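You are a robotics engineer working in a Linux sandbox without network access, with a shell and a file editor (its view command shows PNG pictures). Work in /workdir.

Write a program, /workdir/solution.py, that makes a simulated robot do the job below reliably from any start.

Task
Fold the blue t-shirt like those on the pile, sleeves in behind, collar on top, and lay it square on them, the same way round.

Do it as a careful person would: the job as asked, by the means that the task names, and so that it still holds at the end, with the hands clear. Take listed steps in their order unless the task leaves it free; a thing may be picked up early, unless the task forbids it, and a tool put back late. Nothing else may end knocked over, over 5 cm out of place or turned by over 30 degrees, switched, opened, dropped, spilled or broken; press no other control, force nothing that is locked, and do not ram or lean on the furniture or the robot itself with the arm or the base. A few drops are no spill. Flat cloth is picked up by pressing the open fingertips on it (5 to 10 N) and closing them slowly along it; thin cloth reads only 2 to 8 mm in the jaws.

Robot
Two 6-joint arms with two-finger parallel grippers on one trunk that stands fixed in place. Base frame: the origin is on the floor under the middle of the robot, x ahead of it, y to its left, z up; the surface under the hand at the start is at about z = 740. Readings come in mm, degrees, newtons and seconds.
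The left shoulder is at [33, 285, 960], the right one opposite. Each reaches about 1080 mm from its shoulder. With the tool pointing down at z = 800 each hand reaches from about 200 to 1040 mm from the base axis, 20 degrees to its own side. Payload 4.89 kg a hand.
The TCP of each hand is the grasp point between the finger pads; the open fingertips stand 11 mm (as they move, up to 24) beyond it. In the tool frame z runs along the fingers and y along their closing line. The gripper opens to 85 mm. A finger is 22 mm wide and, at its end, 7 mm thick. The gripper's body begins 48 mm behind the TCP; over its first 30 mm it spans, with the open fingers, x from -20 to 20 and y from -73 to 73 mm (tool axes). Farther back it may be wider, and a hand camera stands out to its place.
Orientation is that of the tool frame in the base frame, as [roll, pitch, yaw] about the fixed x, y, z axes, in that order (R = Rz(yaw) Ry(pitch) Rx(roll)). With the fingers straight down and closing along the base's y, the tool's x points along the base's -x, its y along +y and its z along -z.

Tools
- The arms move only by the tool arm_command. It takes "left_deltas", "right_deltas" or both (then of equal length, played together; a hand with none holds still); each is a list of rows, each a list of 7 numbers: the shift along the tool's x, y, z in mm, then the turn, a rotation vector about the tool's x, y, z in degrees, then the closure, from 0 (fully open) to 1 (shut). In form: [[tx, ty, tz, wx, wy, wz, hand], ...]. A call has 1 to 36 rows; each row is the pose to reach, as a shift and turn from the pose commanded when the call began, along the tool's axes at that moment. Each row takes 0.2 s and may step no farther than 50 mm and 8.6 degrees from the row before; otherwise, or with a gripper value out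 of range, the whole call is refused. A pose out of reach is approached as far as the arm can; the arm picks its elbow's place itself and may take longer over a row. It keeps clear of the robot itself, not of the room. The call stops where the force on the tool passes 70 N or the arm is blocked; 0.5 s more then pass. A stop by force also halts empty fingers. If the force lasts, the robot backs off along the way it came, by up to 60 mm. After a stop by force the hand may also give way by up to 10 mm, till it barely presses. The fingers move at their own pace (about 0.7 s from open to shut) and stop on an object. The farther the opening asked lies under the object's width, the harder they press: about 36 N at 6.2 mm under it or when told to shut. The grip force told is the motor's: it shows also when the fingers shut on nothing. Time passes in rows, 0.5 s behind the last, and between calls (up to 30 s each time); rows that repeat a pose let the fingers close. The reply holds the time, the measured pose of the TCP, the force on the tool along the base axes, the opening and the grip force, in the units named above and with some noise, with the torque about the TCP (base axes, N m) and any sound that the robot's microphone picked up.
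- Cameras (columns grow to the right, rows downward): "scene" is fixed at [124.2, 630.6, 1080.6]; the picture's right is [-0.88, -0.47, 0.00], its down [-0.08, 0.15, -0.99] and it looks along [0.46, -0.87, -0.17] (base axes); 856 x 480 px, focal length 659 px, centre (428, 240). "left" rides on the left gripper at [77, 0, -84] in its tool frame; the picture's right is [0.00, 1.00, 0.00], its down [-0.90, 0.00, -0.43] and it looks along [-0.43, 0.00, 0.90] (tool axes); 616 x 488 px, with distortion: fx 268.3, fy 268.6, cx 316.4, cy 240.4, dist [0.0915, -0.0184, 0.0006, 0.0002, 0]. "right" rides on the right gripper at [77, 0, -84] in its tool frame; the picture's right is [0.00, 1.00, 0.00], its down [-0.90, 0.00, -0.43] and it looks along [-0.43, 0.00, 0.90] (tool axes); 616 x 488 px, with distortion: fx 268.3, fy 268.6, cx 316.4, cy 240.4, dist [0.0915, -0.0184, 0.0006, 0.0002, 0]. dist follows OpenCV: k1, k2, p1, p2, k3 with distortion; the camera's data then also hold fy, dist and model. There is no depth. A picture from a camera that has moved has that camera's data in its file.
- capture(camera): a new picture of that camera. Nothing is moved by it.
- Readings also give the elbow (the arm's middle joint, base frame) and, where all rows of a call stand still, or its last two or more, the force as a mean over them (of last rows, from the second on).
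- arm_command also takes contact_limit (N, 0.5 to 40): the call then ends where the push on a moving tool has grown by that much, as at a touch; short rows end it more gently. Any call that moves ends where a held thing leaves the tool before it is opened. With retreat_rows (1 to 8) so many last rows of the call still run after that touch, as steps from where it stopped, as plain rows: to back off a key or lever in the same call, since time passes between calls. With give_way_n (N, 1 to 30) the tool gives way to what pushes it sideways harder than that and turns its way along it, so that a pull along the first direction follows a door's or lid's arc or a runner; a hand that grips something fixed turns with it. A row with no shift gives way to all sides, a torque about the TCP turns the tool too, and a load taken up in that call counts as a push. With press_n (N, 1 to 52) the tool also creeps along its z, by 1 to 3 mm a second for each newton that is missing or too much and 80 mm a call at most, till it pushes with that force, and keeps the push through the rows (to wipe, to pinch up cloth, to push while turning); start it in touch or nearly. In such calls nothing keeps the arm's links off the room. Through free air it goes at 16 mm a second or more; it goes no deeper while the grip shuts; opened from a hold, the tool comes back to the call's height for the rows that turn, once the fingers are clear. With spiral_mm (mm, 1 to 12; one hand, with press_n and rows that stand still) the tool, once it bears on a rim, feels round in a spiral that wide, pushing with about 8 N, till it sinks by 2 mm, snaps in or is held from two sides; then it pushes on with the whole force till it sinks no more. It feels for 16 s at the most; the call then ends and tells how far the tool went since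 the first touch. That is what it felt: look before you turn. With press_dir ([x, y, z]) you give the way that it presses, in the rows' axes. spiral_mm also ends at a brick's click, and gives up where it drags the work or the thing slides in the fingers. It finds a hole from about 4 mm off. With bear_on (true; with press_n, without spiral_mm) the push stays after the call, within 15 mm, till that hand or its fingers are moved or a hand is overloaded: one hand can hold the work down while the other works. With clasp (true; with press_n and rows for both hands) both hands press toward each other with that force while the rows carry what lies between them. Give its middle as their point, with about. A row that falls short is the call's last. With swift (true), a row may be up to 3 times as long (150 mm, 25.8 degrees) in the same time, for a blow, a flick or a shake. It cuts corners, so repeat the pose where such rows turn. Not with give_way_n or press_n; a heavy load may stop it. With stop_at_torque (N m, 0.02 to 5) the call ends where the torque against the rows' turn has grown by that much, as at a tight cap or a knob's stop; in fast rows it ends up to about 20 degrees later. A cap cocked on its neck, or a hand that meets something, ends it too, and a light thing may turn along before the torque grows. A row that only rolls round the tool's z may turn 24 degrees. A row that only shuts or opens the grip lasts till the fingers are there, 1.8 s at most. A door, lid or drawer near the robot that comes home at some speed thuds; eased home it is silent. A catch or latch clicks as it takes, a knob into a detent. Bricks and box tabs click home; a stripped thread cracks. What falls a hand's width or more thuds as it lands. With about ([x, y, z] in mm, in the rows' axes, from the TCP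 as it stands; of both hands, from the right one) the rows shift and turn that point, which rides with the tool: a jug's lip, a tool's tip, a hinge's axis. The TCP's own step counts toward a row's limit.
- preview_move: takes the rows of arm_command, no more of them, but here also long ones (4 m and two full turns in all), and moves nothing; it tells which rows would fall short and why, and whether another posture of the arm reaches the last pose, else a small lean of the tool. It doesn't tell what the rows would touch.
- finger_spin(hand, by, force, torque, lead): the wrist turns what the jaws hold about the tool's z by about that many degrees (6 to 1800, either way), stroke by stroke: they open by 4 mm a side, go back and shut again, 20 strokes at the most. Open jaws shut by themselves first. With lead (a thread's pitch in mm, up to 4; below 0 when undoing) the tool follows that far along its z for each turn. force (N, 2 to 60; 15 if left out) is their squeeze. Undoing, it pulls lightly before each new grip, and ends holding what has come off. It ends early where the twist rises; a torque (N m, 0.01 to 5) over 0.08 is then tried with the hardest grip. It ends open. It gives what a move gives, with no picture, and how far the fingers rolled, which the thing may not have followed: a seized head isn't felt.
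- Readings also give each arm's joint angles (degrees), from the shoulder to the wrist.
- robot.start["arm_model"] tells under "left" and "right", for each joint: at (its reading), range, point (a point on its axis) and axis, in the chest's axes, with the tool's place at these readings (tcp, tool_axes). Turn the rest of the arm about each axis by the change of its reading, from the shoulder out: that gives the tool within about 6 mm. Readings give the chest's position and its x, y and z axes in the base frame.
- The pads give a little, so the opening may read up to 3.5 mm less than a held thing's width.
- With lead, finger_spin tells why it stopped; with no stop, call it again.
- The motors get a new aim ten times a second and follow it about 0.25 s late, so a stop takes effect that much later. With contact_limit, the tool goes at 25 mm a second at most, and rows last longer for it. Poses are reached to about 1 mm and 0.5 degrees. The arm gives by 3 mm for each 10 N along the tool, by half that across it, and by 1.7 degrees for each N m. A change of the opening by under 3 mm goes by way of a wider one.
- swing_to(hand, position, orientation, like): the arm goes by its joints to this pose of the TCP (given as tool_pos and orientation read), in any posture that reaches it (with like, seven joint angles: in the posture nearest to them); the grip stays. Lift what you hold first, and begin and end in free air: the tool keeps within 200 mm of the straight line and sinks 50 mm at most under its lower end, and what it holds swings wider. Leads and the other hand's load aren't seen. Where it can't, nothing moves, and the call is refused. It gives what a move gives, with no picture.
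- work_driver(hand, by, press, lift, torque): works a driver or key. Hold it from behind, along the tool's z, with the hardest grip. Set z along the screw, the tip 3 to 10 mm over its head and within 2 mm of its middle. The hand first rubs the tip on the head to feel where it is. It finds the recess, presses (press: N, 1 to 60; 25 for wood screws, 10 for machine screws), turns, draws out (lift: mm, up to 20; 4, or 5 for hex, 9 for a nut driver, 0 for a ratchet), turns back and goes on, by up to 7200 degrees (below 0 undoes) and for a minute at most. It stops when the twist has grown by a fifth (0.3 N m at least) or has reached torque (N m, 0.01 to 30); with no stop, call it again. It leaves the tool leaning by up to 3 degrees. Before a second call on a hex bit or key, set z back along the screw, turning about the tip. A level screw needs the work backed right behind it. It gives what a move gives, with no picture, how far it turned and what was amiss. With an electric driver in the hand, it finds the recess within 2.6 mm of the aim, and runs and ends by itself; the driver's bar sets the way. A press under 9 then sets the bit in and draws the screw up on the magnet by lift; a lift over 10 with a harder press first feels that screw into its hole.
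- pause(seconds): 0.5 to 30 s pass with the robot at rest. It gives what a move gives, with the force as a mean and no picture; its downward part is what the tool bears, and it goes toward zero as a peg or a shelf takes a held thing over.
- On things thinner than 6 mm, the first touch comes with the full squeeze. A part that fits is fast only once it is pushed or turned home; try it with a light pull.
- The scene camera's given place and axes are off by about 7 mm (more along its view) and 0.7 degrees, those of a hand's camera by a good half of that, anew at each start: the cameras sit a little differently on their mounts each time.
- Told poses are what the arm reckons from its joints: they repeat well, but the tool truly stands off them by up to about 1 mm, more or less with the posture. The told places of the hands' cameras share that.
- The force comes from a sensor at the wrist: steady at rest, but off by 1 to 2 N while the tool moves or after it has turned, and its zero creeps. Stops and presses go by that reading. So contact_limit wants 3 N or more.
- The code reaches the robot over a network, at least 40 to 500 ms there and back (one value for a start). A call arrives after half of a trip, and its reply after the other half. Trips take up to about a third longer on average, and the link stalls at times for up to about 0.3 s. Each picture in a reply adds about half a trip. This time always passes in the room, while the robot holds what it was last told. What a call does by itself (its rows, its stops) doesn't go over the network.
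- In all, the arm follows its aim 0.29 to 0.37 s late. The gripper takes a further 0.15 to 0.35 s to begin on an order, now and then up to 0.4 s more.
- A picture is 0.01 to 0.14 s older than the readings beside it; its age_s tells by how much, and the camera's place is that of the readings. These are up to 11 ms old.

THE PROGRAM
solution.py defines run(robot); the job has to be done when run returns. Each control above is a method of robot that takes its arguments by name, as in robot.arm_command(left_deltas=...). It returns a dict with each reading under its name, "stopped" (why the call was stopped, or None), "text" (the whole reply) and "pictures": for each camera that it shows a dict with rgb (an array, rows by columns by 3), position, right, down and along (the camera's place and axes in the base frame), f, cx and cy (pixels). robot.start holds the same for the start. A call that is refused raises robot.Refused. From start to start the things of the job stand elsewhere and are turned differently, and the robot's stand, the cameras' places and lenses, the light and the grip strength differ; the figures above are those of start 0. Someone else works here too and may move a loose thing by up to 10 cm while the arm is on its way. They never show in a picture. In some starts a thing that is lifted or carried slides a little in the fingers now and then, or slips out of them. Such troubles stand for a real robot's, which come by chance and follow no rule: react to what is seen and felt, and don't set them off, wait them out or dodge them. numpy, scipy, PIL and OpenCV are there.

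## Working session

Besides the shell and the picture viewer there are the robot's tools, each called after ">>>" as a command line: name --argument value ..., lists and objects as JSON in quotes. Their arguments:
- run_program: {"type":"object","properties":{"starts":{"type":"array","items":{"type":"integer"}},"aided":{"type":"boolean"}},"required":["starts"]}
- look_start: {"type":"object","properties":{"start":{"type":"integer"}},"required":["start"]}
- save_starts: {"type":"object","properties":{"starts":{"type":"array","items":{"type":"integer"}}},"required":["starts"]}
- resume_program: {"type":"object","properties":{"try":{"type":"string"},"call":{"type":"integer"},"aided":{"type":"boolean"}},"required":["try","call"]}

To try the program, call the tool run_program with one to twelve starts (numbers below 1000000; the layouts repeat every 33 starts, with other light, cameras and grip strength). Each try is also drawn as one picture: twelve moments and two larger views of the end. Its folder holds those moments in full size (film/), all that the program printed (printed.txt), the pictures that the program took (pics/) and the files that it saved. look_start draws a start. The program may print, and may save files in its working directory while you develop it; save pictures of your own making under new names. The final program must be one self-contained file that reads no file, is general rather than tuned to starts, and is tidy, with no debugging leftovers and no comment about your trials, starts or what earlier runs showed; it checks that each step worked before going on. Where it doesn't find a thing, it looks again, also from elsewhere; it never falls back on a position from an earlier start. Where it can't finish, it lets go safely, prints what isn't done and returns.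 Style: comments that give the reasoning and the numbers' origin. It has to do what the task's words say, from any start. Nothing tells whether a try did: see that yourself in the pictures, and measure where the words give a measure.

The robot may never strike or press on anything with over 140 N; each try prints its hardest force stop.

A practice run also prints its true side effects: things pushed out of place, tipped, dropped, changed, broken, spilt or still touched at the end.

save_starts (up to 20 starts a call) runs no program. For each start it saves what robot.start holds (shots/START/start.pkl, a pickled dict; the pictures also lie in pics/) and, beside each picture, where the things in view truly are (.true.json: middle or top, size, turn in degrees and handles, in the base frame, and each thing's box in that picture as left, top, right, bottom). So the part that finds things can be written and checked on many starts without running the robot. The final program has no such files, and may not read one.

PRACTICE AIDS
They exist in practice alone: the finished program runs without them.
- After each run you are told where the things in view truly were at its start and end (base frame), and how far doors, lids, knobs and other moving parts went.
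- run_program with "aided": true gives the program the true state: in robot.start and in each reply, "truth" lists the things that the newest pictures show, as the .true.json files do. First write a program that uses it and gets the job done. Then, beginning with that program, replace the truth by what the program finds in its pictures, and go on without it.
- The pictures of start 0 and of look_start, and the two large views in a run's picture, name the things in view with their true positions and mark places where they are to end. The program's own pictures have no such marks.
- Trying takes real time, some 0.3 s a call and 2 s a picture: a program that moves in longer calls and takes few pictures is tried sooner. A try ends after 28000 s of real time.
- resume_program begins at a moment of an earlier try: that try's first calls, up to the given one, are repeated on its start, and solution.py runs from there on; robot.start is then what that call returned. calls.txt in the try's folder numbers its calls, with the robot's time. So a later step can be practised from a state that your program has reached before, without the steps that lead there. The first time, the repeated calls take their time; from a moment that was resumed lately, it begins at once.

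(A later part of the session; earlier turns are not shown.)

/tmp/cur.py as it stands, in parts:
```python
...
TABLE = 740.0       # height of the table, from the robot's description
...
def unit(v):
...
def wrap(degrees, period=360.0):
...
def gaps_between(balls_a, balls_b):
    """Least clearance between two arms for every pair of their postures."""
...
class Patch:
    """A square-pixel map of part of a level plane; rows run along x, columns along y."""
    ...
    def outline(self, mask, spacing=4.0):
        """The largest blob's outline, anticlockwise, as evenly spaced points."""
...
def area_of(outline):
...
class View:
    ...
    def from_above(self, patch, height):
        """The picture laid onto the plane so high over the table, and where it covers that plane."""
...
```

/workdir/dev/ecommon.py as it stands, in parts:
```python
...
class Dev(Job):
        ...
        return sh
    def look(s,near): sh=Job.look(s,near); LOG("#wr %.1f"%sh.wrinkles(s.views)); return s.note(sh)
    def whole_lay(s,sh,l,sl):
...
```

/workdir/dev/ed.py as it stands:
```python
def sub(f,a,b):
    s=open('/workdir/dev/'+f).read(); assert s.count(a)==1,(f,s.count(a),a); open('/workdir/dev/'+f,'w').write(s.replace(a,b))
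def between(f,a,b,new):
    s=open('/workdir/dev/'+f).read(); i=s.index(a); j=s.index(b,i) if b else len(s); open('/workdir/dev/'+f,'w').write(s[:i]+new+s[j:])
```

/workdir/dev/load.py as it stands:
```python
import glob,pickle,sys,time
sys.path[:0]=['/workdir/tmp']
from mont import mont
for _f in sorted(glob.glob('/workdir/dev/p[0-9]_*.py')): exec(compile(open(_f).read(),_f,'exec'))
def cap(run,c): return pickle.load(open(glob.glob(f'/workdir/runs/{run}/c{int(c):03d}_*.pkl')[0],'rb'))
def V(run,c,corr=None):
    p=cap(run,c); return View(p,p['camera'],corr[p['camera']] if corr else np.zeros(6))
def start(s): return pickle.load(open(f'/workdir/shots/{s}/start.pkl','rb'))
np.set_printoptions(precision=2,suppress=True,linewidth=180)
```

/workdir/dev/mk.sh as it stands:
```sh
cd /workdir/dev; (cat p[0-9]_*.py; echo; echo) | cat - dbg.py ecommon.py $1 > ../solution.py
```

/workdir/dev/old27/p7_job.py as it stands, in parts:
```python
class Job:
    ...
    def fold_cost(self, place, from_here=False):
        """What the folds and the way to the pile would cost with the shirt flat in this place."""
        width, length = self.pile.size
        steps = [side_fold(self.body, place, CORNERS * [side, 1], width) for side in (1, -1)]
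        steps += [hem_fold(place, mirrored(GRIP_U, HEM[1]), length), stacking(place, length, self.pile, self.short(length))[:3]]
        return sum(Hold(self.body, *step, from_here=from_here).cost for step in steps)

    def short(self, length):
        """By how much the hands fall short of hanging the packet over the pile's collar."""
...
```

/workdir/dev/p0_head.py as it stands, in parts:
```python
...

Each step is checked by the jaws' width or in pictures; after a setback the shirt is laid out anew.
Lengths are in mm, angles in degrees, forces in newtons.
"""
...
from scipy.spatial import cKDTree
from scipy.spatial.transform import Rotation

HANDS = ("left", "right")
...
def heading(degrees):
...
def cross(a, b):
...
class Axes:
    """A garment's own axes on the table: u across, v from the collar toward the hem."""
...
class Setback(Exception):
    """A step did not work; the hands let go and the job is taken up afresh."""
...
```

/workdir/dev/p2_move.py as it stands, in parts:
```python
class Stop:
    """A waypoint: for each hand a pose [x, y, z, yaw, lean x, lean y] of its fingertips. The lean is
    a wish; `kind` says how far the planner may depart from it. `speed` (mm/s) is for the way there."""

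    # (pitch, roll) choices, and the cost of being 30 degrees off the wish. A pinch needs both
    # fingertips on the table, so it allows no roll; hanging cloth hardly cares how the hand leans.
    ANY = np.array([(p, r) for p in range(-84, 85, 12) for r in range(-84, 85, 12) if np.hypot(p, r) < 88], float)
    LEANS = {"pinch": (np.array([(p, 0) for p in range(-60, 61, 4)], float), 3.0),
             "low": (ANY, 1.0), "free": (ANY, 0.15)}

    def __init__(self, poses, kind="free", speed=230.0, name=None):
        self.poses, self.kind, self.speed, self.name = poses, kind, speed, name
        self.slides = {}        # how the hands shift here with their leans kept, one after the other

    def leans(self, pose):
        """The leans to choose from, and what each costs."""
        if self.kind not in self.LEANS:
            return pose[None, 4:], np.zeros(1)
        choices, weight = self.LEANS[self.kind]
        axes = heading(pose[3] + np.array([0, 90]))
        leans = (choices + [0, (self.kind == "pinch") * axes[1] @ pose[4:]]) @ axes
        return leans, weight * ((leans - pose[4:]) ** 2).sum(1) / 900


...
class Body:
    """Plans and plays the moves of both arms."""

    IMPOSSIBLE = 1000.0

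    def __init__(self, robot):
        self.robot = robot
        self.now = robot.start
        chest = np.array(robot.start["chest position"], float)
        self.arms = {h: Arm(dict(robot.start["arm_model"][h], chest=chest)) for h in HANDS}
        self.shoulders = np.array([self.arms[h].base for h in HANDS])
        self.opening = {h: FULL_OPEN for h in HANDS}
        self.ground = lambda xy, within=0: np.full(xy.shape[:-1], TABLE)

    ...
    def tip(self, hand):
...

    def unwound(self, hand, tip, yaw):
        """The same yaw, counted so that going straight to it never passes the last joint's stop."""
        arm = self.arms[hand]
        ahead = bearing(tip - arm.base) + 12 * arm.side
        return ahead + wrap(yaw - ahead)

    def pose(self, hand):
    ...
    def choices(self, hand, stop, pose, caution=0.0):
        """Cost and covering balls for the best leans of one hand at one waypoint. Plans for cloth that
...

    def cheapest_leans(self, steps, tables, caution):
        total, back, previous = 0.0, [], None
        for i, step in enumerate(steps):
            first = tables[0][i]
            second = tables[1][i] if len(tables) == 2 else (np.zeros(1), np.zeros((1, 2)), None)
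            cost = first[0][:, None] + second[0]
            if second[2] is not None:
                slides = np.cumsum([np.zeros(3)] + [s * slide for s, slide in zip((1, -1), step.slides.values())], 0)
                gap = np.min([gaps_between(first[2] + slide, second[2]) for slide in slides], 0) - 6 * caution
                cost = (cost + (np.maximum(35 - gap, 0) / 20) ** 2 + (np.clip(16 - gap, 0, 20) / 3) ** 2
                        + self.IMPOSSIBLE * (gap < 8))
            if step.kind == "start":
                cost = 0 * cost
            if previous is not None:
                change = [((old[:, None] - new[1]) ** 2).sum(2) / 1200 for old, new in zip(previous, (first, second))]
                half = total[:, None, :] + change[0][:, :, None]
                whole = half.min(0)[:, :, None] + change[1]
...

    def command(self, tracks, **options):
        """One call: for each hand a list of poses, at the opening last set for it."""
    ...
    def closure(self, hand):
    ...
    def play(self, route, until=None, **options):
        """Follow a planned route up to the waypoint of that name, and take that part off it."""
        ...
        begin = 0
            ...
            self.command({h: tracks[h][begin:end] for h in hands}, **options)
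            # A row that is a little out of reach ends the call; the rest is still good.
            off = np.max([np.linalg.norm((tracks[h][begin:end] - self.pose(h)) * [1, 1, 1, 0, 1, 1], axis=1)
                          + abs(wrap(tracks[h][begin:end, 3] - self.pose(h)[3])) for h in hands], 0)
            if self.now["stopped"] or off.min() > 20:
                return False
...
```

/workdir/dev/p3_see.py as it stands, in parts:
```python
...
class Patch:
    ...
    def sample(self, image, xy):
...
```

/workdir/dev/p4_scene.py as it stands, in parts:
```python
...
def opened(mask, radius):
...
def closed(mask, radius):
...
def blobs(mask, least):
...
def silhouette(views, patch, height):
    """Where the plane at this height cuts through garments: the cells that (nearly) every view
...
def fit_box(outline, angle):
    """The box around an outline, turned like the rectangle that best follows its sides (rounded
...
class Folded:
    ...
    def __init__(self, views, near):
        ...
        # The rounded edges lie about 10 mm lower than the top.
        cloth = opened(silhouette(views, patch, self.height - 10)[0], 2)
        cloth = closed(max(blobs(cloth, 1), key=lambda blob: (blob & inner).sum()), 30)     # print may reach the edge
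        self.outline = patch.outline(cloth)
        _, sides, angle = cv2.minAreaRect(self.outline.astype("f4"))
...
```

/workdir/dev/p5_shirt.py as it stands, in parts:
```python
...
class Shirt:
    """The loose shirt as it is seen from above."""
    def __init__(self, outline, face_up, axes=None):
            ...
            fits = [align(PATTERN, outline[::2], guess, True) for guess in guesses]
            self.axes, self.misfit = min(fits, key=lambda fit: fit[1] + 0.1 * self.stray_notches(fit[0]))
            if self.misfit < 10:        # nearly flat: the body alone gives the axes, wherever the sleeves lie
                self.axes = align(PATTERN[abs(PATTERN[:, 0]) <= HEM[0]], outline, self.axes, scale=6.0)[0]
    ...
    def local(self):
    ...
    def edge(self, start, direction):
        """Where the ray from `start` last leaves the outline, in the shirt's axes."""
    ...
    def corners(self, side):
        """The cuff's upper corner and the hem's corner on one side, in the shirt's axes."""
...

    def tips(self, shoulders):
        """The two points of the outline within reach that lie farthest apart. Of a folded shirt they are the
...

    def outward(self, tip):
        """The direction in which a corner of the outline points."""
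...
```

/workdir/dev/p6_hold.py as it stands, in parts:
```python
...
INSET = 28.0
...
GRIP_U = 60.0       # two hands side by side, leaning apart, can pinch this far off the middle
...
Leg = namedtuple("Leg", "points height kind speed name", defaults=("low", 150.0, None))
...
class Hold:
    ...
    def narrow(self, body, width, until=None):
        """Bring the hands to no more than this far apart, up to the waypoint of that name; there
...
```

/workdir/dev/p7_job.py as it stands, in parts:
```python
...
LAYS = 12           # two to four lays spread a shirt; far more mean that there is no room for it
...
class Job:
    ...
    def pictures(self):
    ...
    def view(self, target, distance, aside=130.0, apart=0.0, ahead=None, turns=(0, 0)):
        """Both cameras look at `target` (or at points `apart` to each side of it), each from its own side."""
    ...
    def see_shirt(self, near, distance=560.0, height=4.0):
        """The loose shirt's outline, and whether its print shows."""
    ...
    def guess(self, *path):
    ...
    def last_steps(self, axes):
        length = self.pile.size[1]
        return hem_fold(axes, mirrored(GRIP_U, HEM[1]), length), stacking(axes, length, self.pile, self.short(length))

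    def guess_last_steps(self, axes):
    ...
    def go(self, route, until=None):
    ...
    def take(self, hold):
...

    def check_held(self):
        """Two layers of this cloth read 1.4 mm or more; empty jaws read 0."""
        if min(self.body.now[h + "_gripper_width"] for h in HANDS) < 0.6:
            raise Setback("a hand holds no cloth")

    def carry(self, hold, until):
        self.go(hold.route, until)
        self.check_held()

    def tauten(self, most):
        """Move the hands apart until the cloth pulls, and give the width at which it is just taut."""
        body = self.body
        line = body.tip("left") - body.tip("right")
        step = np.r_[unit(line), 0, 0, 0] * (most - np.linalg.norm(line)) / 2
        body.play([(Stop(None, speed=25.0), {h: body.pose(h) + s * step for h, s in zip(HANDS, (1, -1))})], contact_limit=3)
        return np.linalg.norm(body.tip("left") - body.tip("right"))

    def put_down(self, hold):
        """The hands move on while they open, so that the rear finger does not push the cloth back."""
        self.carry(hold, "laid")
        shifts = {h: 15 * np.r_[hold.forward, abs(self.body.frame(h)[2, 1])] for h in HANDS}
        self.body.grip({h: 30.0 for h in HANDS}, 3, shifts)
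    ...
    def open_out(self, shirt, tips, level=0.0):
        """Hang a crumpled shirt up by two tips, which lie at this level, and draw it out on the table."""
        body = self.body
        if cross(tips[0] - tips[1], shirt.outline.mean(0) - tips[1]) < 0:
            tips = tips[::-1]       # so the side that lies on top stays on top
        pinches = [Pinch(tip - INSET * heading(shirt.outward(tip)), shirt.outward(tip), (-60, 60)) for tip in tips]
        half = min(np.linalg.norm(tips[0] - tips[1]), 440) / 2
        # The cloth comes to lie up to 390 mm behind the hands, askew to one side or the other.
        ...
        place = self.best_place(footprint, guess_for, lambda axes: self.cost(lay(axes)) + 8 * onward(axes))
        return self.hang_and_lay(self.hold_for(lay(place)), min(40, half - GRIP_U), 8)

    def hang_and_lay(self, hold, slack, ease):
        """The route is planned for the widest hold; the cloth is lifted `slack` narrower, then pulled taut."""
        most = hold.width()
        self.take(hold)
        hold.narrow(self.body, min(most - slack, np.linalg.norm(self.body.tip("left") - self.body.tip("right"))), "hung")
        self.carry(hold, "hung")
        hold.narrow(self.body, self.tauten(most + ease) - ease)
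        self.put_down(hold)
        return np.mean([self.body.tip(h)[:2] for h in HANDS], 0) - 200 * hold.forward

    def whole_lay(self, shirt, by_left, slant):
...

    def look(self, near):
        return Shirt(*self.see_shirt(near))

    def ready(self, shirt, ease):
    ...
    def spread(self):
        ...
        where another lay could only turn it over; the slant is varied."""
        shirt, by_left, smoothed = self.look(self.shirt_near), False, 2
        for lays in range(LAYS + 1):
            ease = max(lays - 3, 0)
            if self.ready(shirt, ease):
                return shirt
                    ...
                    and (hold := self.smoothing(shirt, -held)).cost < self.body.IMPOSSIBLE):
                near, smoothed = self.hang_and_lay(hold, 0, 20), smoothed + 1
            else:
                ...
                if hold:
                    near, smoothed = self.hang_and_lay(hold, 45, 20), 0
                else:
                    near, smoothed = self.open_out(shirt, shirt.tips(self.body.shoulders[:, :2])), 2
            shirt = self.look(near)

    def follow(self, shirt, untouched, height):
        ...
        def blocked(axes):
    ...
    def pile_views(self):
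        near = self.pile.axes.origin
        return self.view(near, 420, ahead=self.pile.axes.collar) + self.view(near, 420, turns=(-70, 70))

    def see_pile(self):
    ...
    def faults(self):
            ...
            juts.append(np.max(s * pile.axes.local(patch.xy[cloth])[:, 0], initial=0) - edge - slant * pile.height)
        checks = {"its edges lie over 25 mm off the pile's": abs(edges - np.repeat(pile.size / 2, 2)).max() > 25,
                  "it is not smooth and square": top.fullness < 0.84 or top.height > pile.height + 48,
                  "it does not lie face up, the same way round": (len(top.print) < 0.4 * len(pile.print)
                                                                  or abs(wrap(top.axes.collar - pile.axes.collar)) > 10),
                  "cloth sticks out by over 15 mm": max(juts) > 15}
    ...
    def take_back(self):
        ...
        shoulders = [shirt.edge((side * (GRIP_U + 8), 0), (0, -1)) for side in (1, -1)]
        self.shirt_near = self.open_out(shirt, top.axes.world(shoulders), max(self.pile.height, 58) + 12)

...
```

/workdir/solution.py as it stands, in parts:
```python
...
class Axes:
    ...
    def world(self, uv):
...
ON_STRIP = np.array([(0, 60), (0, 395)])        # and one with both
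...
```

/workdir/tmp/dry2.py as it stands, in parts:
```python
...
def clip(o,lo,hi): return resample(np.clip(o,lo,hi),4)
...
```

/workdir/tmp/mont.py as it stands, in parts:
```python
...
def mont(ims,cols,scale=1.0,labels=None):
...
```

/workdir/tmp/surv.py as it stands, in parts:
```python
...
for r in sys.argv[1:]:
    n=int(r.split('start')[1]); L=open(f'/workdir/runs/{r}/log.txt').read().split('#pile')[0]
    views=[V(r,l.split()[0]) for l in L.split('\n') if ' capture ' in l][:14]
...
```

```bash
cd /workdir/dev; mkdir -p old41; cp p[0-9]_*.py old41/; cat > /tmp/e.py <<'EOF'
from ed import *
f='p2_move.py'
sub(f,'''            # A row that is a little out of reach ends the call; the rest is still good.
''','''            # A row that is a little out of reach ends the call, and so does cloth that slips out; the
            # rest of the way is still good, and at its end the caller sees to what the hands hold.
''')
sub(f,'''            if self.now["stopped"] or off.min() > 20:''','''            if (self.now["stopped"] and "left the tool" not in self.now["stopped"]) or off.min() > 20:''')
f='p5_shirt.py'
s=open(f).read()
a=s.index('    def tips(self'); b=s.index('    def outward(')
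s=s[:a]+'''    def tips(self, shoulders, last):
        """The two points of the outline within reach that lie farthest apart. Of a folded shirt they are the
        ends of its nearer long side: a hold across the diagonal would pin the flaps of both sides. The `last`
        hold taken again would change nothing, so then its older tip gives way to what hung lowest, which is
        a corner of the shirt. The newer tip comes first."""
        beyond = np.maximum(cKDTree(shoulders).query(self.outline)[0] - 1020, 0)
        middle, sides, angle = cv2.minAreaRect(self.outline.astype("f4"))
        across = heading(angle + 90 * (sides[0] > sides[1]))
        off_side = np.maximum((self.outline - middle) @ across * np.sign(across @ middle) + min(sides) / 3, 0)
        amiss = beyond + off_side * (area_of(self.outline) > 0.8 * np.prod(sides))
        apart = cdist(self.outline, self.outline)
        pair = np.array(np.unravel_index((apart - 10 * (amiss[:, None] + amiss)).argmax(), apart.shape))
        if last is None:
            return self.outline[pair]
        moved = cdist(self.outline[pair], last)
        if moved.min(1).max() > 80:
            return self.outline[pair[np.argsort(-moved.min(1))]]
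        kept = pair[moved[:, 0].argmin()]
        lowest = np.argmax(apart[pair].sum(0) - 10 * (beyond + np.maximum(170 - apart[kept], 0)))
        return self.outline[[lowest, kept]]

'''+s[b:]
open(f,'w').write(s)
sub('p0_head.py','from scipy.spatial.transform','from scipy.spatial.distance import cdist\nfrom scipy.spatial.transform')
f='p7_job.py'
sub(f,'''    def put_down(self, hold):
        """The hands move on while they open, so that the rear finger does not push the cloth back."""
        self.carry(hold, "laid")
''','''    def release(self, hold):
        """The hands move on while they open, so that the rear finger does not push the cloth back."""
''')
sub(f,'''    def check_held(self):
        """Two layers of this cloth read 1.4 mm or more; empty jaws read 0."""
        if min(self.body.now[h + "_gripper_width"] for h in HANDS) < 0.6:
            raise Setback("a hand holds no cloth")

    def carry(self, hold, until):
        self.go(hold.route, until)
        self.check_held()
''','''    def carry(self, hold, until):
        """Two layers of this cloth read 1.4 mm or more; empty jaws read 0."""
        self.go(hold.route, until)
        if min(self.body.now[h + "_gripper_width"] for h in HANDS) < 0.6:
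            raise Setback("the cloth slipped out of a hand")
''')
sub(f,'''        """Hang a crumpled shirt up by two tips, which lie at this level, and draw it out on the table."""
        body = self.body
        if cross(tips[0] - tips[1], shirt.outline.mean(0) - tips[1]) < 0:
            tips = tips[::-1]       # so the side that lies on top stays on top
''','''        """Hang a crumpled shirt up by two tips, which lie at this level, and draw it out on the table.
        Gives where these tips then lie."""
        body = self.body
        order = 1 if cross(tips[0] - tips[1], shirt.outline.mean(0) - tips[1]) > 0 else -1
        tips = tips[::order]        # so the side that lies on top stays on top
''')
sub(f,"min(40, half - GRIP_U), 8)\n","min(40, half - GRIP_U), 8)[::order]\n")
sub(f,'''        """The route is planned for the widest hold; the cloth is lifted `slack` narrower, then pulled taut."""''',
'''        """The route is planned for the widest hold; the cloth is lifted `slack` narrower, then pulled taut.
        If it slips out of one hand, the other still lays it on the table, and the next look shows how."""''')
sub(f,'''        self.carry(hold, "hung")
        hold.narrow(self.body, self.tauten(most + ease) - ease)
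        self.put_down(hold)
        return np.mean([self.body.tip(h)[:2] for h in HANDS], 0) - 200 * hold.forward
''','''        self.go(hold.route, "hung")
        hold.narrow(self.body, self.tauten(most + ease) - ease)
        self.go(hold.route, "laid")
        ends = np.array([self.body.tip(h)[:2] for h, _, _ in hold.pinches])
        self.release(hold)
        self.shirt_near = ends.mean(0) - 175 * hold.forward
        return ends
''')
sub(f,'''    def look(self, near):
        return Shirt(*self.see_shirt(near))
''','''    def look(self):
        return Shirt(*self.see_shirt(self.shirt_near))
''')
sub(f,'''        shirt, by_left, smoothed = self.look(self.shirt_near), False, 2
        for lays in range(LAYS + 1):
            ease = max(lays - 3, 0)
''','''        by_left, smoothed, tips = False, 2, None
        for lays in range(LAYS + 1):
            shirt, ease = self.look(), max(lays - 3, 0)
''')
sub(f,'''                near, smoothed = self.hang_and_lay(hold, 0, 20), smoothed + 1''','''                tips, smoothed = self.hang_and_lay(hold, 0, 20), smoothed + 1''')
sub(f,'''                    near, smoothed = self.hang_and_lay(hold, 45, 20), 0
                else:
                    near, smoothed = self.open_out(shirt, shirt.tips(self.body.shoulders[:, :2])), 2
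            shirt = self.look(near)
''','''                    tips, smoothed = self.hang_and_lay(hold, 45, 20), 0
                else:
                    tips, smoothed = self.open_out(shirt, shirt.tips(self.body.shoulders[:, :2], tips)), 2
''')
sub(f,'''        self.take(hold)
        self.put_down(hold)
''','''        self.take(hold)
        self.carry(hold, "laid")
        self.release(hold)
''')
sub(f,'''        self.carry(hold, "hung")
        self.carry(hold, "above")
        self.put_down(hold)
''','''        for waypoint in ("hung", "above", "laid"):
            self.carry(hold, waypoint)
        self.release(hold)
''')
sub(f,"        self.shirt_near = self.open_out(shirt, top.axes","        self.open_out(shirt, top.axes")
sub(f,'''        length = self.pile.size[1]
        v = shirt.edge((0, 0), (0, 1))[1] - INSET
''','''        width, length = self.pile.size
        u, v = shirt.local().T
        if np.ptp(np.percentile(u[v < length], [5, 95])) > width + 22 + self.leeway:    # a strip opens more easily than a packet
            raise Setback("the sides are not folded in to the pile's width")
        v = shirt.edge((0, 0), (0, 1))[1] - INSET
''')
sub('ecommon.py',"def look(s,near): sh=Job.look(s,near)","def look(s): sh=Job.look(s)")
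EOF
PYTHONPATH=. python3 /tmp/e.py; cd ../tmp; cat > w.py <<'EOF'
exec(open('/workdir/dev/load.py').read())
import re
R=[]
for d in sorted(glob.glob('/workdir/runs/03[4-9]*/')+glob.glob('/workdir/runs/04*/')):
    try: L=[l for l in open(d+'log.txt') if l.startswith(('#shirt','#hold','#pile'))]
    except: continue
    for i,l in enumerate(L):
        if l.startswith('#hold fold_hem') and i+1<len(L) and L[i+1].startswith('#shirt'):
            a,b=[pickle.load(open(d+'s%03d.pk'%int(L[k].split()[1]),'rb')) for k in(i-1,i+1)]
            u,v=Axes(a['origin'],a['collar']).local(a['outline']).T
            R.append((np.ptp(np.percentile(u[v<221],[5,95])),fit_box(b['outline'],b['collar'])[1][0],d[-13:-1]))
for r in sorted(R)[-14:]: print('%.0f %.0f %s'%r)
x=np.array([r[1]-r[0] for r in R]); print(len(x),x.mean(),x.std())
EOF
python3 w.py; cat dryall.sh; grep -n "look\|put_down\|see_shirt" dry*.py ../dev/fake.py
```

```text
191 190 040_start630
191 192 039_start604
192 193 034_start454
193 187 041_start679
193 197 039_start617
195 200 034_start432
196 193 041_start688
196 197 040_start651
197 191 035_start478
198 196 040_start644
198 191 038_start577
207 207 035_start479
207 206 034_start446
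217 215 041_start674
86 2.9406928650433306 26.635039097673655
cd /workdir/tmp; export OMP_NUM_THREADS=1 OPENBLAS_NUM_THREADS=1; echo ${@:-$(ls maps | sed 's/.pkl//' | sort -n)} | xargs -n1 -P2 sh -c 'python3 dry2.py $0 2>&1 | awk "/!!/{if(n++<3)print;next}{print}" | tail -4'
dry2.py:14:    def put_down(s,hold,*a,**k):
dry2.py:25:    if 'PD' not in globals(): PD=Job.put_down; TK=Job.take
dry2.py:28:    Job.survey=survey; Job.put_down=put_down; Job.pictures=lambda s:[0]
dry2.py:32:    Job.see_shirt=see; Job.see_pile=lambda s:s.pile; Job.check_unmoved=lambda *a:None
```

```bash
cd /workdir/dev; sed -i 's/width + 22 + self.leeway/width + 18 + self.leeway/' p7_job.py; cd ../tmp; cat dry2.py; cat > w.py <<'EOF'
exec(open('/workdir/dev/load.py').read())
ims=[]
for r in ['041_start665','041_start669','041_start674','034_start446','034_start455']:
    d=f'/workdir/runs/{r}/'; corr=pickle.load(open(d+'corr.pk','rb'))
    L=[l for l in open(d+'log.txt') if l.startswith(('#shirt','#hold'))]; k=0
    for i,l in enumerate(L):
        if i>3 and l.startswith('#hold open') and L[i-1].startswith('#shirt') and L[i-2].startswith('#hold open'):
            k+=1
            if k not in(1,2,3,5): continue
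            c=int(L[i-1].split()[1]); s=pickle.load(open(d+'s%03d.pk'%c,'rb')); last=np.array(eval(L[i-2][L[i-2].index('['):])[1][1])[:,:2]
            sh=Shirt(s['outline'],False); t=sh.tips(np.array([[33,285],[33,-285]]),last); P=Patch(sh.middle,300,2.); im=V(r,c-1,corr).from_above(P,6)[0].copy()
            q=lambda p:tuple(((p-P.origin)/2)[::-1].astype(int).tolist())
            for p in last: cv2.circle(im,q(p),4,(0,0,0),-1)
            for p,col in zip(t,((255,0,0),(255,255,0))): cv2.circle(im,q(p),7,col,2)
            ims.append(im[...,::-1].copy())
cv2.imwrite('a.png',mont(ims,7,.8,['']*len(ims)))
EOF
rm -f a.png; python3 w.py
```

```text
"""dry2.py layouts...: plan the whole job with made-up outlines"""
import sys,os; sys.path[:0]=['/workdir','/workdir/dev']
import solution as S,fake,numpy as np,pickle,time,traceback
from solution import *
def clip(o,lo,hi): return resample(np.clip(o,lo,hi),4)
d='/workdir/runs/022_start0/'; import glob
_s=pickle.load(open(sorted(glob.glob(d+'s[0-9]*.pk'))[1],'rb')); _p=np.array(pickle.load(open(sorted(glob.glob(d+'h*.pk'))[0],'rb'))['pts'][1][1])[:,:2]; _a=bearing(_p[0]-_p[1])+90; O1=Axes(_p.mean(0),_s['collar']+wrap(_a-_s['collar'],180)).local(_s['outline'])
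os.makedirs(f'/tmp/dry{os.getpid()}'); os.chdir(f'/tmp/dry{os.getpid()}')
for n in map(int,sys.argv[1:]):
    if os.path.exists('log.txt'): os.remove('log.txt')
    rng=np.random.default_rng([n,int(os.environ.get('SEED',0))]); M=pickle.load(open(f'/workdir/tmp/maps/{n}.pkl','rb')); W={'o':M['heap'],'stage':0}
    def survey(s):
        s.map=Patch(M['c'],800,4.); s.top=M['top']; p=Folded.__new__(Folded); vars(p).update(M['pile']); p.axes=Axes(*p.axes); s.note_pile(p); s.shirt_near=W['o'].mean(0)
    def put_down(s,hold,*a,**k):
        PD(s,hold,*a,**k); mid=np.mean([s.body.tip(h)[:2] for h in HANDS],0); names=[f.name for f in traceback.extract_stack()]; names+=['lay_by_side']*('hang_and_lay' in names and s.slack==45)
        if 'lay_by_side' in names:
            sh=Shirt(W['o'],False); W['up']=W.get('up',False)!=(np.sign(sh.axes.local(W['down'])[0])!=np.sign(s.spot.local(mid)[0]))
        if 'open_out' in names:
            W['o']=Axes(mid-25*hold.forward,bearing(hold.forward)).world(O1)
        elif 'lay_by_hem' in names or 'lay_by_side' in names: e=rng.normal(size=3)*[8,9,4]*('SEED' in os.environ); W['a']=Axes(Axes(s.spot.world(e[:2]+[0,216]),s.spot.collar+e[2]).world((0,-216)),s.spot.collar+e[2]); W['l']=resample(PATTERN,4); W['o']=W['a'].world(W['l'])
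        elif 'hang_and_lay' in names: sd=np.sign(W['a'].local(mid)[0]); W['a']=Axes(W['a'].world((sd*20,6)),W['a'].collar); W['o']=W['a'].world(W['l'])
        elif 'turn_over' in names:
            f=W['a'].local(W['a'].origin+hold.forward)
            e=fold_line(W['l'][:,1],184); z=0*e; W['l']=clip(W['l'],np.c_[-e if f[0]>.7 else z-999,z-9],np.c_[e if f[0]<-.7 else z+999,z+(222 if f[1]<-.7 else 999)]); W['o']=W['a'].world(W['l'])
    if 'PD' not in globals(): PD=Job.put_down; TK=Job.take
    def take(s,hold): TK(s,hold); W['down']=np.mean([s.body.tip(h)[:2] for h in HANDS],0)
    Job.take=take
    Job.survey=survey; Job.put_down=put_down; Job.pictures=lambda s:[0]
    def see(s,near,d=560,h=4):
        if not s.view(near,d): print('  !! no view')
        return W['o'],W.get('up',False)
    Job.see_shirt=see; Job.see_pile=lambda s:s.pile; Job.check_unmoved=lambda *a:None
    Shirt.wrinkles=lambda s,v:9.; Dev.faults=lambda s:[]
    if 'DN' not in globals(): DN=Job.slide
    def dn(s,sh,place,pts): W['o']=place.world(sh.axes.local(W['o'])); W['a']=Axes(place.world(sh.axes.local(W['a'].origin)),W['a'].collar+place.collar-sh.axes.collar); LOG('#hold draw @%d'%place.collar); return DN(s,sh,place,pts)
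    Job.slide=dn
    t=time.time()
    try: S.run(fake.Fake(n,vars(S)))
    except Exception as e: print('  EXC',traceback.format_exc()[-400:] if not isinstance(e,Setback) else e)
    L=open('log.txt').read().split('\n')
    print(n,'%.0fs'%(time.time()-t),*[l[6:] for l in L if l.startswith('#spot')],*[l.split()[2] for l in L if l.startswith('#hold')],[w for l in L for w in l.split() if w.startswith('t=')][-1])
    [print('   ',l[:230]) for l in [l for l in L if l.startswith('#why')][:2]]
os.system(f'rm -rf /tmp/dry{os.getpid()}')
```

View /workdir/tmp/a.png

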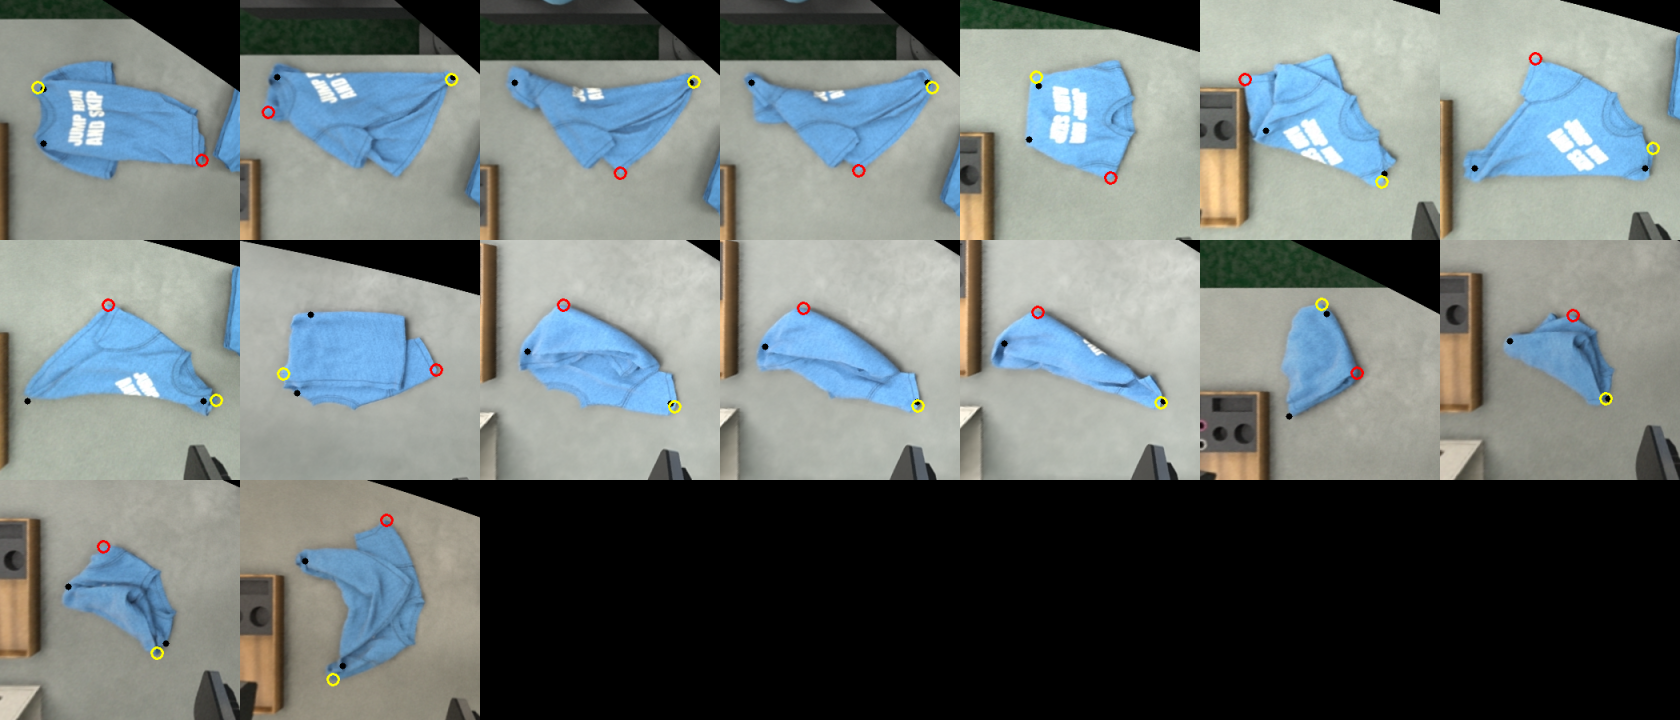

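```bash
cd /workdir/dev; cat > /tmp/e.py <<'EOF'
from ed import *
f='p2_move.py'
s=open(f).read()
a=s.index('    def cheapest_leans('); b=s.index('            if step.kind == "start":\n                cost = 0 * cost')
s=s[:a]+'''    def cheapest_leans(self, steps, tables, caution):
        """The cheapest chain of pairs of leans: near misses between the arms and changes of lean cost extra."""
        total, back, previous = 0.0, [], None
        for step, first, second in zip(steps, *tables):
            slides = np.cumsum([np.zeros(3)] + [s * slide for s, slide in zip((1, -1), step.slides.values())], 0)
            gap = np.min([gaps_between(first[2] + slide, second[2]) for slide in slides], 0) - 6 * caution
            cost = (first[0][:, None] + second[0] + (np.maximum(35 - gap, 0) / 20) ** 2
                    + (np.clip(16 - gap, 0, 20) / 3) ** 2 + self.IMPOSSIBLE * (gap < 8))
'''+s[b:]
open(f,'w').write(s)
sub(f,'''    """Plans and plays the moves of both arms."""

    IMPOSSIBLE = 1000.0
''','''    """Plans and plays the moves of both arms."""

    # Costs are squares of how far a margin is used up; an easy route costs about 1, a strained one 100.
    IMPOSSIBLE = 1000.0
''')
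f='p5_shirt.py'
sub(f,"self.axes, self.misfit = min","self.axes, misfit = min")
sub(f,"if self.misfit < 10:        #","if misfit < 10:     #")
f='p4_scene.py'
sub(f,'''        cloth = opened(silhouette(views, patch, self.height - 10)[0], 2)
        cloth = closed(max(blobs(cloth, 1), key=lambda blob: (blob & inner).sum()), 30)     # print may reach the edge
''','''        found = blobs(opened(silhouette(views, patch, self.height - 10)[0], 2), 1)
        if not found:
            raise Setback("the pile of folded shirts is not to be seen")
        cloth = closed(max(found, key=lambda blob: (blob & inner).sum()), 30)       # print may reach the edge
''')
f='p7_job.py'
sub(f,'''        near = self.pile.axes.origin
        return self.view(near, 420, ahead=self.pile.axes.collar) + self.view(near, 420, turns=(-70, 70))
''','''        near, views = self.pile.axes.origin, []
        for manner in (dict(ahead=self.pile.axes.collar), dict(turns=(-70, 70))):
            views += self.view(near, 420, **manner) or self.view(near, 500)
        if not views:
            raise Setback("the cameras cannot be brought over the pile")
        return views
''')
sub('p0_head.py','''Each step is checked by the jaws' width or in pictures; after a setback the shirt is laid out anew.
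''','''Each step is checked by the jaws' width or in pictures. After a setback the shirt is laid out anew,
and one that lies badly on the pile is taken off again for that.
''')
EOF
PYTHONPATH=. python3 /tmp/e.py; sed -i 's/put_down/release/g' ../tmp/dry2.py; cat p[0-9]_*.py > /tmp/f.py; python3 -m pyflakes /tmp/f.py; awk 'length>120{print FILENAME":"FNR": "length": "$0}' p[0-9]_*.py; python3 - <<'EOF'
import ast,re
s=open('/tmp/f.py').read(); t=ast.parse(s)
names={n.name for n in ast.walk(t) if isinstance(n,(ast.FunctionDef,ast.ClassDef))}|{n.id for n in ast.walk(t) if isinstance(n,ast.Name)}|{n.attr for n in ast.walk(t) if isinstance(n,ast.Attribute) and isinstance(n.ctx,ast.Store)}|{a.arg for a in ast.walk(t) if isinstance(a,ast.arg)}|{a.name for a in ast.walk(t) if isinstance(a,ast.alias)}
import builtins
print([n for n in names if len(re.findall(r'\b'+n+r'\b',s))<2 and not hasattr(builtins,n)])
EOF
```

```text
p2_move.py:217: 124:             deltas[hand + "_deltas"] = np.linspace(before, np.r_[shift, 0, 0, 0, self.closure(hand)], rows + 1)[1:].tolist()
p3_see.py:98: 124:             self.clear &= cv2.fillConvexPoly(np.zeros(self.clear.shape, "u1"), cv2.convexHull(corners.astype("i4")), 1) == 0
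p3_see.py:124: 121:     keys, codes = cv2.SIFT_create(900, contrastThreshold=0.025, enable_precise_upscale=True).detectAndCompute(grey, mask)
p3_see.py:140: 125:         i, j = np.array([(m.queryIdx, m.trainIdx) for m, n in found if m.distance < 0.75 * n.distance], int).reshape(-1, 2).T
p5_shirt.py:89: 125:             total, count = total + seen * (cv2.GaussianBlur(red, (0, 0), 2) - cv2.GaussianBlur(red, (0, 0), 6)), count + seen
p6_hold.py:179: 121:                             Leg(ends - (70 + 0.7 * DRAG) * way, 55, speed=230.0), Leg(ends, 8, speed=120.0, name="laid")]
p7_job.py:85: 126:         self.body.ground = lambda xy, within=24: TABLE + (patch.sample(to_things, xy) <= within) * max(70.0, pile.height + 10)
p7_job.py:133: 122:             guesses[(np.linalg.norm(middles - middles[k], axis=1) < 70) & (abs(wrap(collars - collars[k])) < 15)] = np.inf
p7_job.py:176: 121:             if all(self.body.choices(h, Stop(None), pose)[0][0] < self.body.IMPOSSIBLE for h, pose in zip(HANDS, poses)):
p7_job.py:252: 121:                 body.command({hand: [body.pose(hand) + raised] * 2 + [again + raised] * 3 + [again + raised / 3, again]})
p7_job.py:272: 124:         body.play([(Stop(None, speed=25.0), {h: body.pose(h) + s * step for h, s in zip(HANDS, (1, -1))})], contact_limit=3)
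p7_job.py:335: 121:         hold.narrow(self.body, min(most - slack, np.linalg.norm(self.body.tip("left") - self.body.tip("right"))), "hung")
p7_job.py:355: 126:                     best = min(best, (cost + 450 * (left != by_left) + 600 * face_up, hold, left, face_up), key=itemgetter(0))
p7_job.py:371: 126:                 and shirt.wrinkles(self.views) < SMOOTH + ease and self.fold_cost(shirt.axes, True)[0] < self.body.IMPOSSIBLE)
p7_job.py:449: 123:             return blocked(axes) + self.guess_last_steps(axes) + self.guess(*[(a.world(ON_STRIP), 0) for a in (now, axes)])
p7_job.py:461: 129:         if np.ptp(np.percentile(u[v < length], [5, 95])) > width + 18 + self.leeway:    # a strip opens more easily than a packet
p7_job.py:518: 121:                                                                   or abs(wrap(top.axes.collar - pile.axes.collar)) > 10),
['numpy']
python3.13: No module named pyflakes
```

```bash
cd /workdir/dev; cat > /tmp/e.py <<'EOF'
from ed import *
sub('p2_move.py','''            deltas[hand + "_deltas"] = np.linspace(before, np.r_[shift, 0, 0, 0, self.closure(hand)], rows + 1)[1:].tolist()
''','''            after = np.r_[shift, 0, 0, 0, self.closure(hand)]
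            deltas[hand + "_deltas"] = np.linspace(before, after, rows + 1)[1:].tolist()
''')
sub('p2_move.py','''    def unwound(self''','''    def span(self):
        """From the right fingertips to the left ones."""
        return self.tip("left") - self.tip("right")

    def unwound(self''')
f='p3_see.py'
sub(f,'''            self.clear &= cv2.fillConvexPoly(np.zeros(self.clear.shape, "u1"), cv2.convexHull(corners.astype("i4")), 1) == 0
''','''            hull = cv2.convexHull(corners.astype("i4"))
            self.clear &= cv2.fillConvexPoly(np.zeros(self.clear.shape, "u1"), hull, 1) == 0
''')
sub(f,'''    keys, codes = cv2.SIFT_create(900, contrastThreshold=0.025, enable_precise_upscale=True).detectAndCompute(grey, mask)
''','''    sift = cv2.SIFT_create(900, contrastThreshold=0.025, enable_precise_upscale=True)
    keys, codes = sift.detectAndCompute(grey, mask)
''')
sub(f,'''        i, j = np.array([(m.queryIdx, m.trainIdx) for m, n in found if m.distance < 0.75 * n.distance], int).reshape(-1, 2).T
''','''        distinct = [(m.queryIdx, m.trainIdx) for m, n in found if m.distance < 0.75 * n.distance]
        i, j = np.array(distinct, int).reshape(-1, 2).T
''')
sub('p5_shirt.py','''            total, count = total + seen * (cv2.GaussianBlur(red, (0, 0), 2) - cv2.GaussianBlur(red, (0, 0), 6)), count + seen
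''','''            shading = cv2.GaussianBlur(red, (0, 0), 2) - cv2.GaussianBlur(red, (0, 0), 6)
            total, count = total + seen * shading, count + seen
''')
sub('p6_hold.py','''speed=230.0), Leg(ends, 8, speed=120.0, name="laid")]''','''speed=230.0),
                            Leg(ends, 8, speed=120.0, name="laid")]''')
f='p7_job.py'
sub(f,'''        self.body.ground = lambda xy, within=24: TABLE + (patch.sample(to_things, xy) <= within) * max(70.0, pile.height + 10)
''','''        height = max(70.0, pile.height + 10)
        self.body.ground = lambda xy, within=24: TABLE + (patch.sample(to_things, xy) <= within) * height
''')
sub(f,'''            guesses[(np.linalg.norm(middles - middles[k], axis=1) < 70) & (abs(wrap(collars - collars[k])) < 15)] = np.inf
''','''            alike = (np.linalg.norm(middles - middles[k], axis=1) < 70) & (abs(wrap(collars - collars[k])) < 15)
            guesses[alike] = np.inf
''')
sub(f,'''            if all(self.body.choices(h, Stop(None), pose)[0][0] < self.body.IMPOSSIBLE for h, pose in zip(HANDS, poses)):
''','''            if all(self.body.choices(h, Stop(None), pose)[0][0] < IMPOSSIBLE for h, pose in zip(HANDS, poses)):
''')
sub(f,'''                body.command({hand: [body.pose(hand) + raised] * 2 + [again + raised] * 3 + [again + raised / 3, again]})
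''','''                up = [body.pose(hand) + raised] * 2 + [again + raised] * 3
                body.command({hand: up + [again + raised / 3, again]})
''')
sub(f,'''        line = body.tip("left") - body.tip("right")
        step = np.r_[unit(line), 0, 0, 0] * (most - np.linalg.norm(line)) / 2
        body.play([(Stop(None, speed=25.0), {h: body.pose(h) + s * step for h, s in zip(HANDS, (1, -1))})], contact_limit=3)
        return np.linalg.norm(body.tip("left") - body.tip("right"))
''','''        step = np.r_[unit(body.span()), 0, 0, 0] * (most - np.linalg.norm(body.span())) / 2
        apart = {h: body.pose(h) + s * step for h, s in zip(HANDS, (1, -1))}
        body.play([(Stop(None, speed=25.0), apart)], contact_limit=3)
        return np.linalg.norm(body.span())
''')
sub(f,'''np.linalg.norm(self.body.tip("left") - self.body.tip("right"))), "hung")''','''np.linalg.norm(self.body.span())), "hung")''')
sub(f,'''                    best = min(best, (cost + 450 * (left != by_left) + 600 * face_up, hold, left, face_up), key=itemgetter(0))
''','''                    cost += 450 * (left != by_left) + 600 * face_up
                    best = min(best, (cost, hold, left, face_up), key=itemgetter(0))
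''')
sub(f,'''        if np.ptp(np.percentile(u[v < length], [5, 95])) > width + 18 + self.leeway:    # a strip opens more easily than a packet
''','''        # The width is checked first, because a strip is easier to open out again than a packet.
        if np.ptp(np.percentile(u[v < length], [5, 95])) > width + 18 + self.leeway:
''')
sub(f,'''        checks = {"its edges''','''        turned = abs(wrap(top.axes.collar - pile.axes.collar))
        checks = {"its edges''')
sub(f,'''(len(top.print) < 0.4 * len(pile.print)
                                                                  or abs(wrap(top.axes.collar - pile.axes.collar)) > 10),''','''len(top.print) < 0.4 * len(pile.print) or turned > 10,''')
sub('p2_move.py','''
    # Costs are squares of how far a margin is used up; an easy route costs about 1, a strained one 100.
    IMPOSSIBLE = 1000.0
''','')
s=open('p2_move.py').read()
s=s.replace('class Stop:','''# ------------------------ Moving

# Costs are squares of how far a margin is used up: an easy route costs about 1, a strained one 100.
IMPOSSIBLE = 1000.0


class Stop:''',1)
open('p2_move.py','w').write(s)
EOF
PYTHONPATH=. python3 /tmp/e.py && sed -i -E 's/(self\.body|body|self)\.IMPOSSIBLE/IMPOSSIBLE/g' p[0-9]_*.py; awk 'length>120{print FILENAME":"FNR": "length": "$0}' p[0-9]_*.py; printf 'def run(robot):\n    r=Spy(robot); n=layout(r)\n    LOG("#V",n)\n    Dev(r).work()\n' > e35.py; sh mk.sh e35.py; cd ../tmp; SEED=1 timeout 560 sh dryall.sh 0 3 5 9 13 14 21 26
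```

```text
p7_job.py:453: 123:             return blocked(axes) + self.guess_last_steps(axes) + self.guess(*[(a.world(ON_STRIP), 0) for a in (now, axes)])
0 9s [687, -271] 280.0 cpu 0.9 1.6 4.1 1.2 1.3 @220 0.9 4.9 8.7 t=159.6
3 9s [686, -245] 280.0 cpu 0.9 1.9 2.4 1.2 1.3 @220 0.9 3.9 10.2 t=162.0
5 11s [779, -489] 290.0 cpu 0.8 9.1 3.4 1.2 3.8 @200 1.3 4.9 5.3 t=162.4
9 13s [719, -352] 260.0 cpu 1.1 4.6 9.0 1.3 @263 0.5 1.2 @230 1.3 9.8 9.6 t=182.8
13 8s [722, -421] 290.0 cpu 0.8 3.6 5.9 1.1 1.1 @220 1.0 7.2 8.0 t=163.2
14 18s [795, -523] 290.0 cpu 1.4 11.9 17.6 1.1 4.8 @220 1.2 5.7 8.6 t=168.0
21 24s [661, -453] 270.0 cpu 0.9 3.4 10.4 1.2 1.3 @220 1.0 5.7 6.5 t=168.4
26 11s [515, 79] 100.0 cpu 0.7 6.1 4.3 1.3 1.2 @160 1.1 3.4 5.3 t=159.2
```

```bash
cd /workdir/dev; cat > /tmp/e.py <<'EOF'
from ed import *
sub('p7_job.py','''            return blocked(axes) + self.guess_last_steps(axes) + self.guess(*[(a.world(ON_STRIP), 0) for a in (now, axes)])
''','''            slide = self.guess((now.world(ON_STRIP), 0), (axes.world(ON_STRIP), 0))
            return blocked(axes) + self.guess_last_steps(axes) + slide
''')
EOF
PYTHONPATH=. python3 /tmp/e.py; sh mk.sh e35.py; (cd ../tmp; SEED=1 sh dryall.sh 0 13); cat p[0-9]_*.py > ../solution.py; cd ..; python3 -c "import solution"; wc -l solution.py; mkdir -p dev/old42; cp dev/p[0-9]_*.py dev/old42/
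```

```text
13 9s [722, -421] 290.0 cpu 0.8 3.6 5.9 1.1 1.1 @220 1.0 7.2 8.0 t=163.2
0 9s [687, -271] 280.0 cpu 0.9 1.6 4.1 1.2 1.3 @220 0.9 4.9 8.7 t=159.6
1635 solution.py
```

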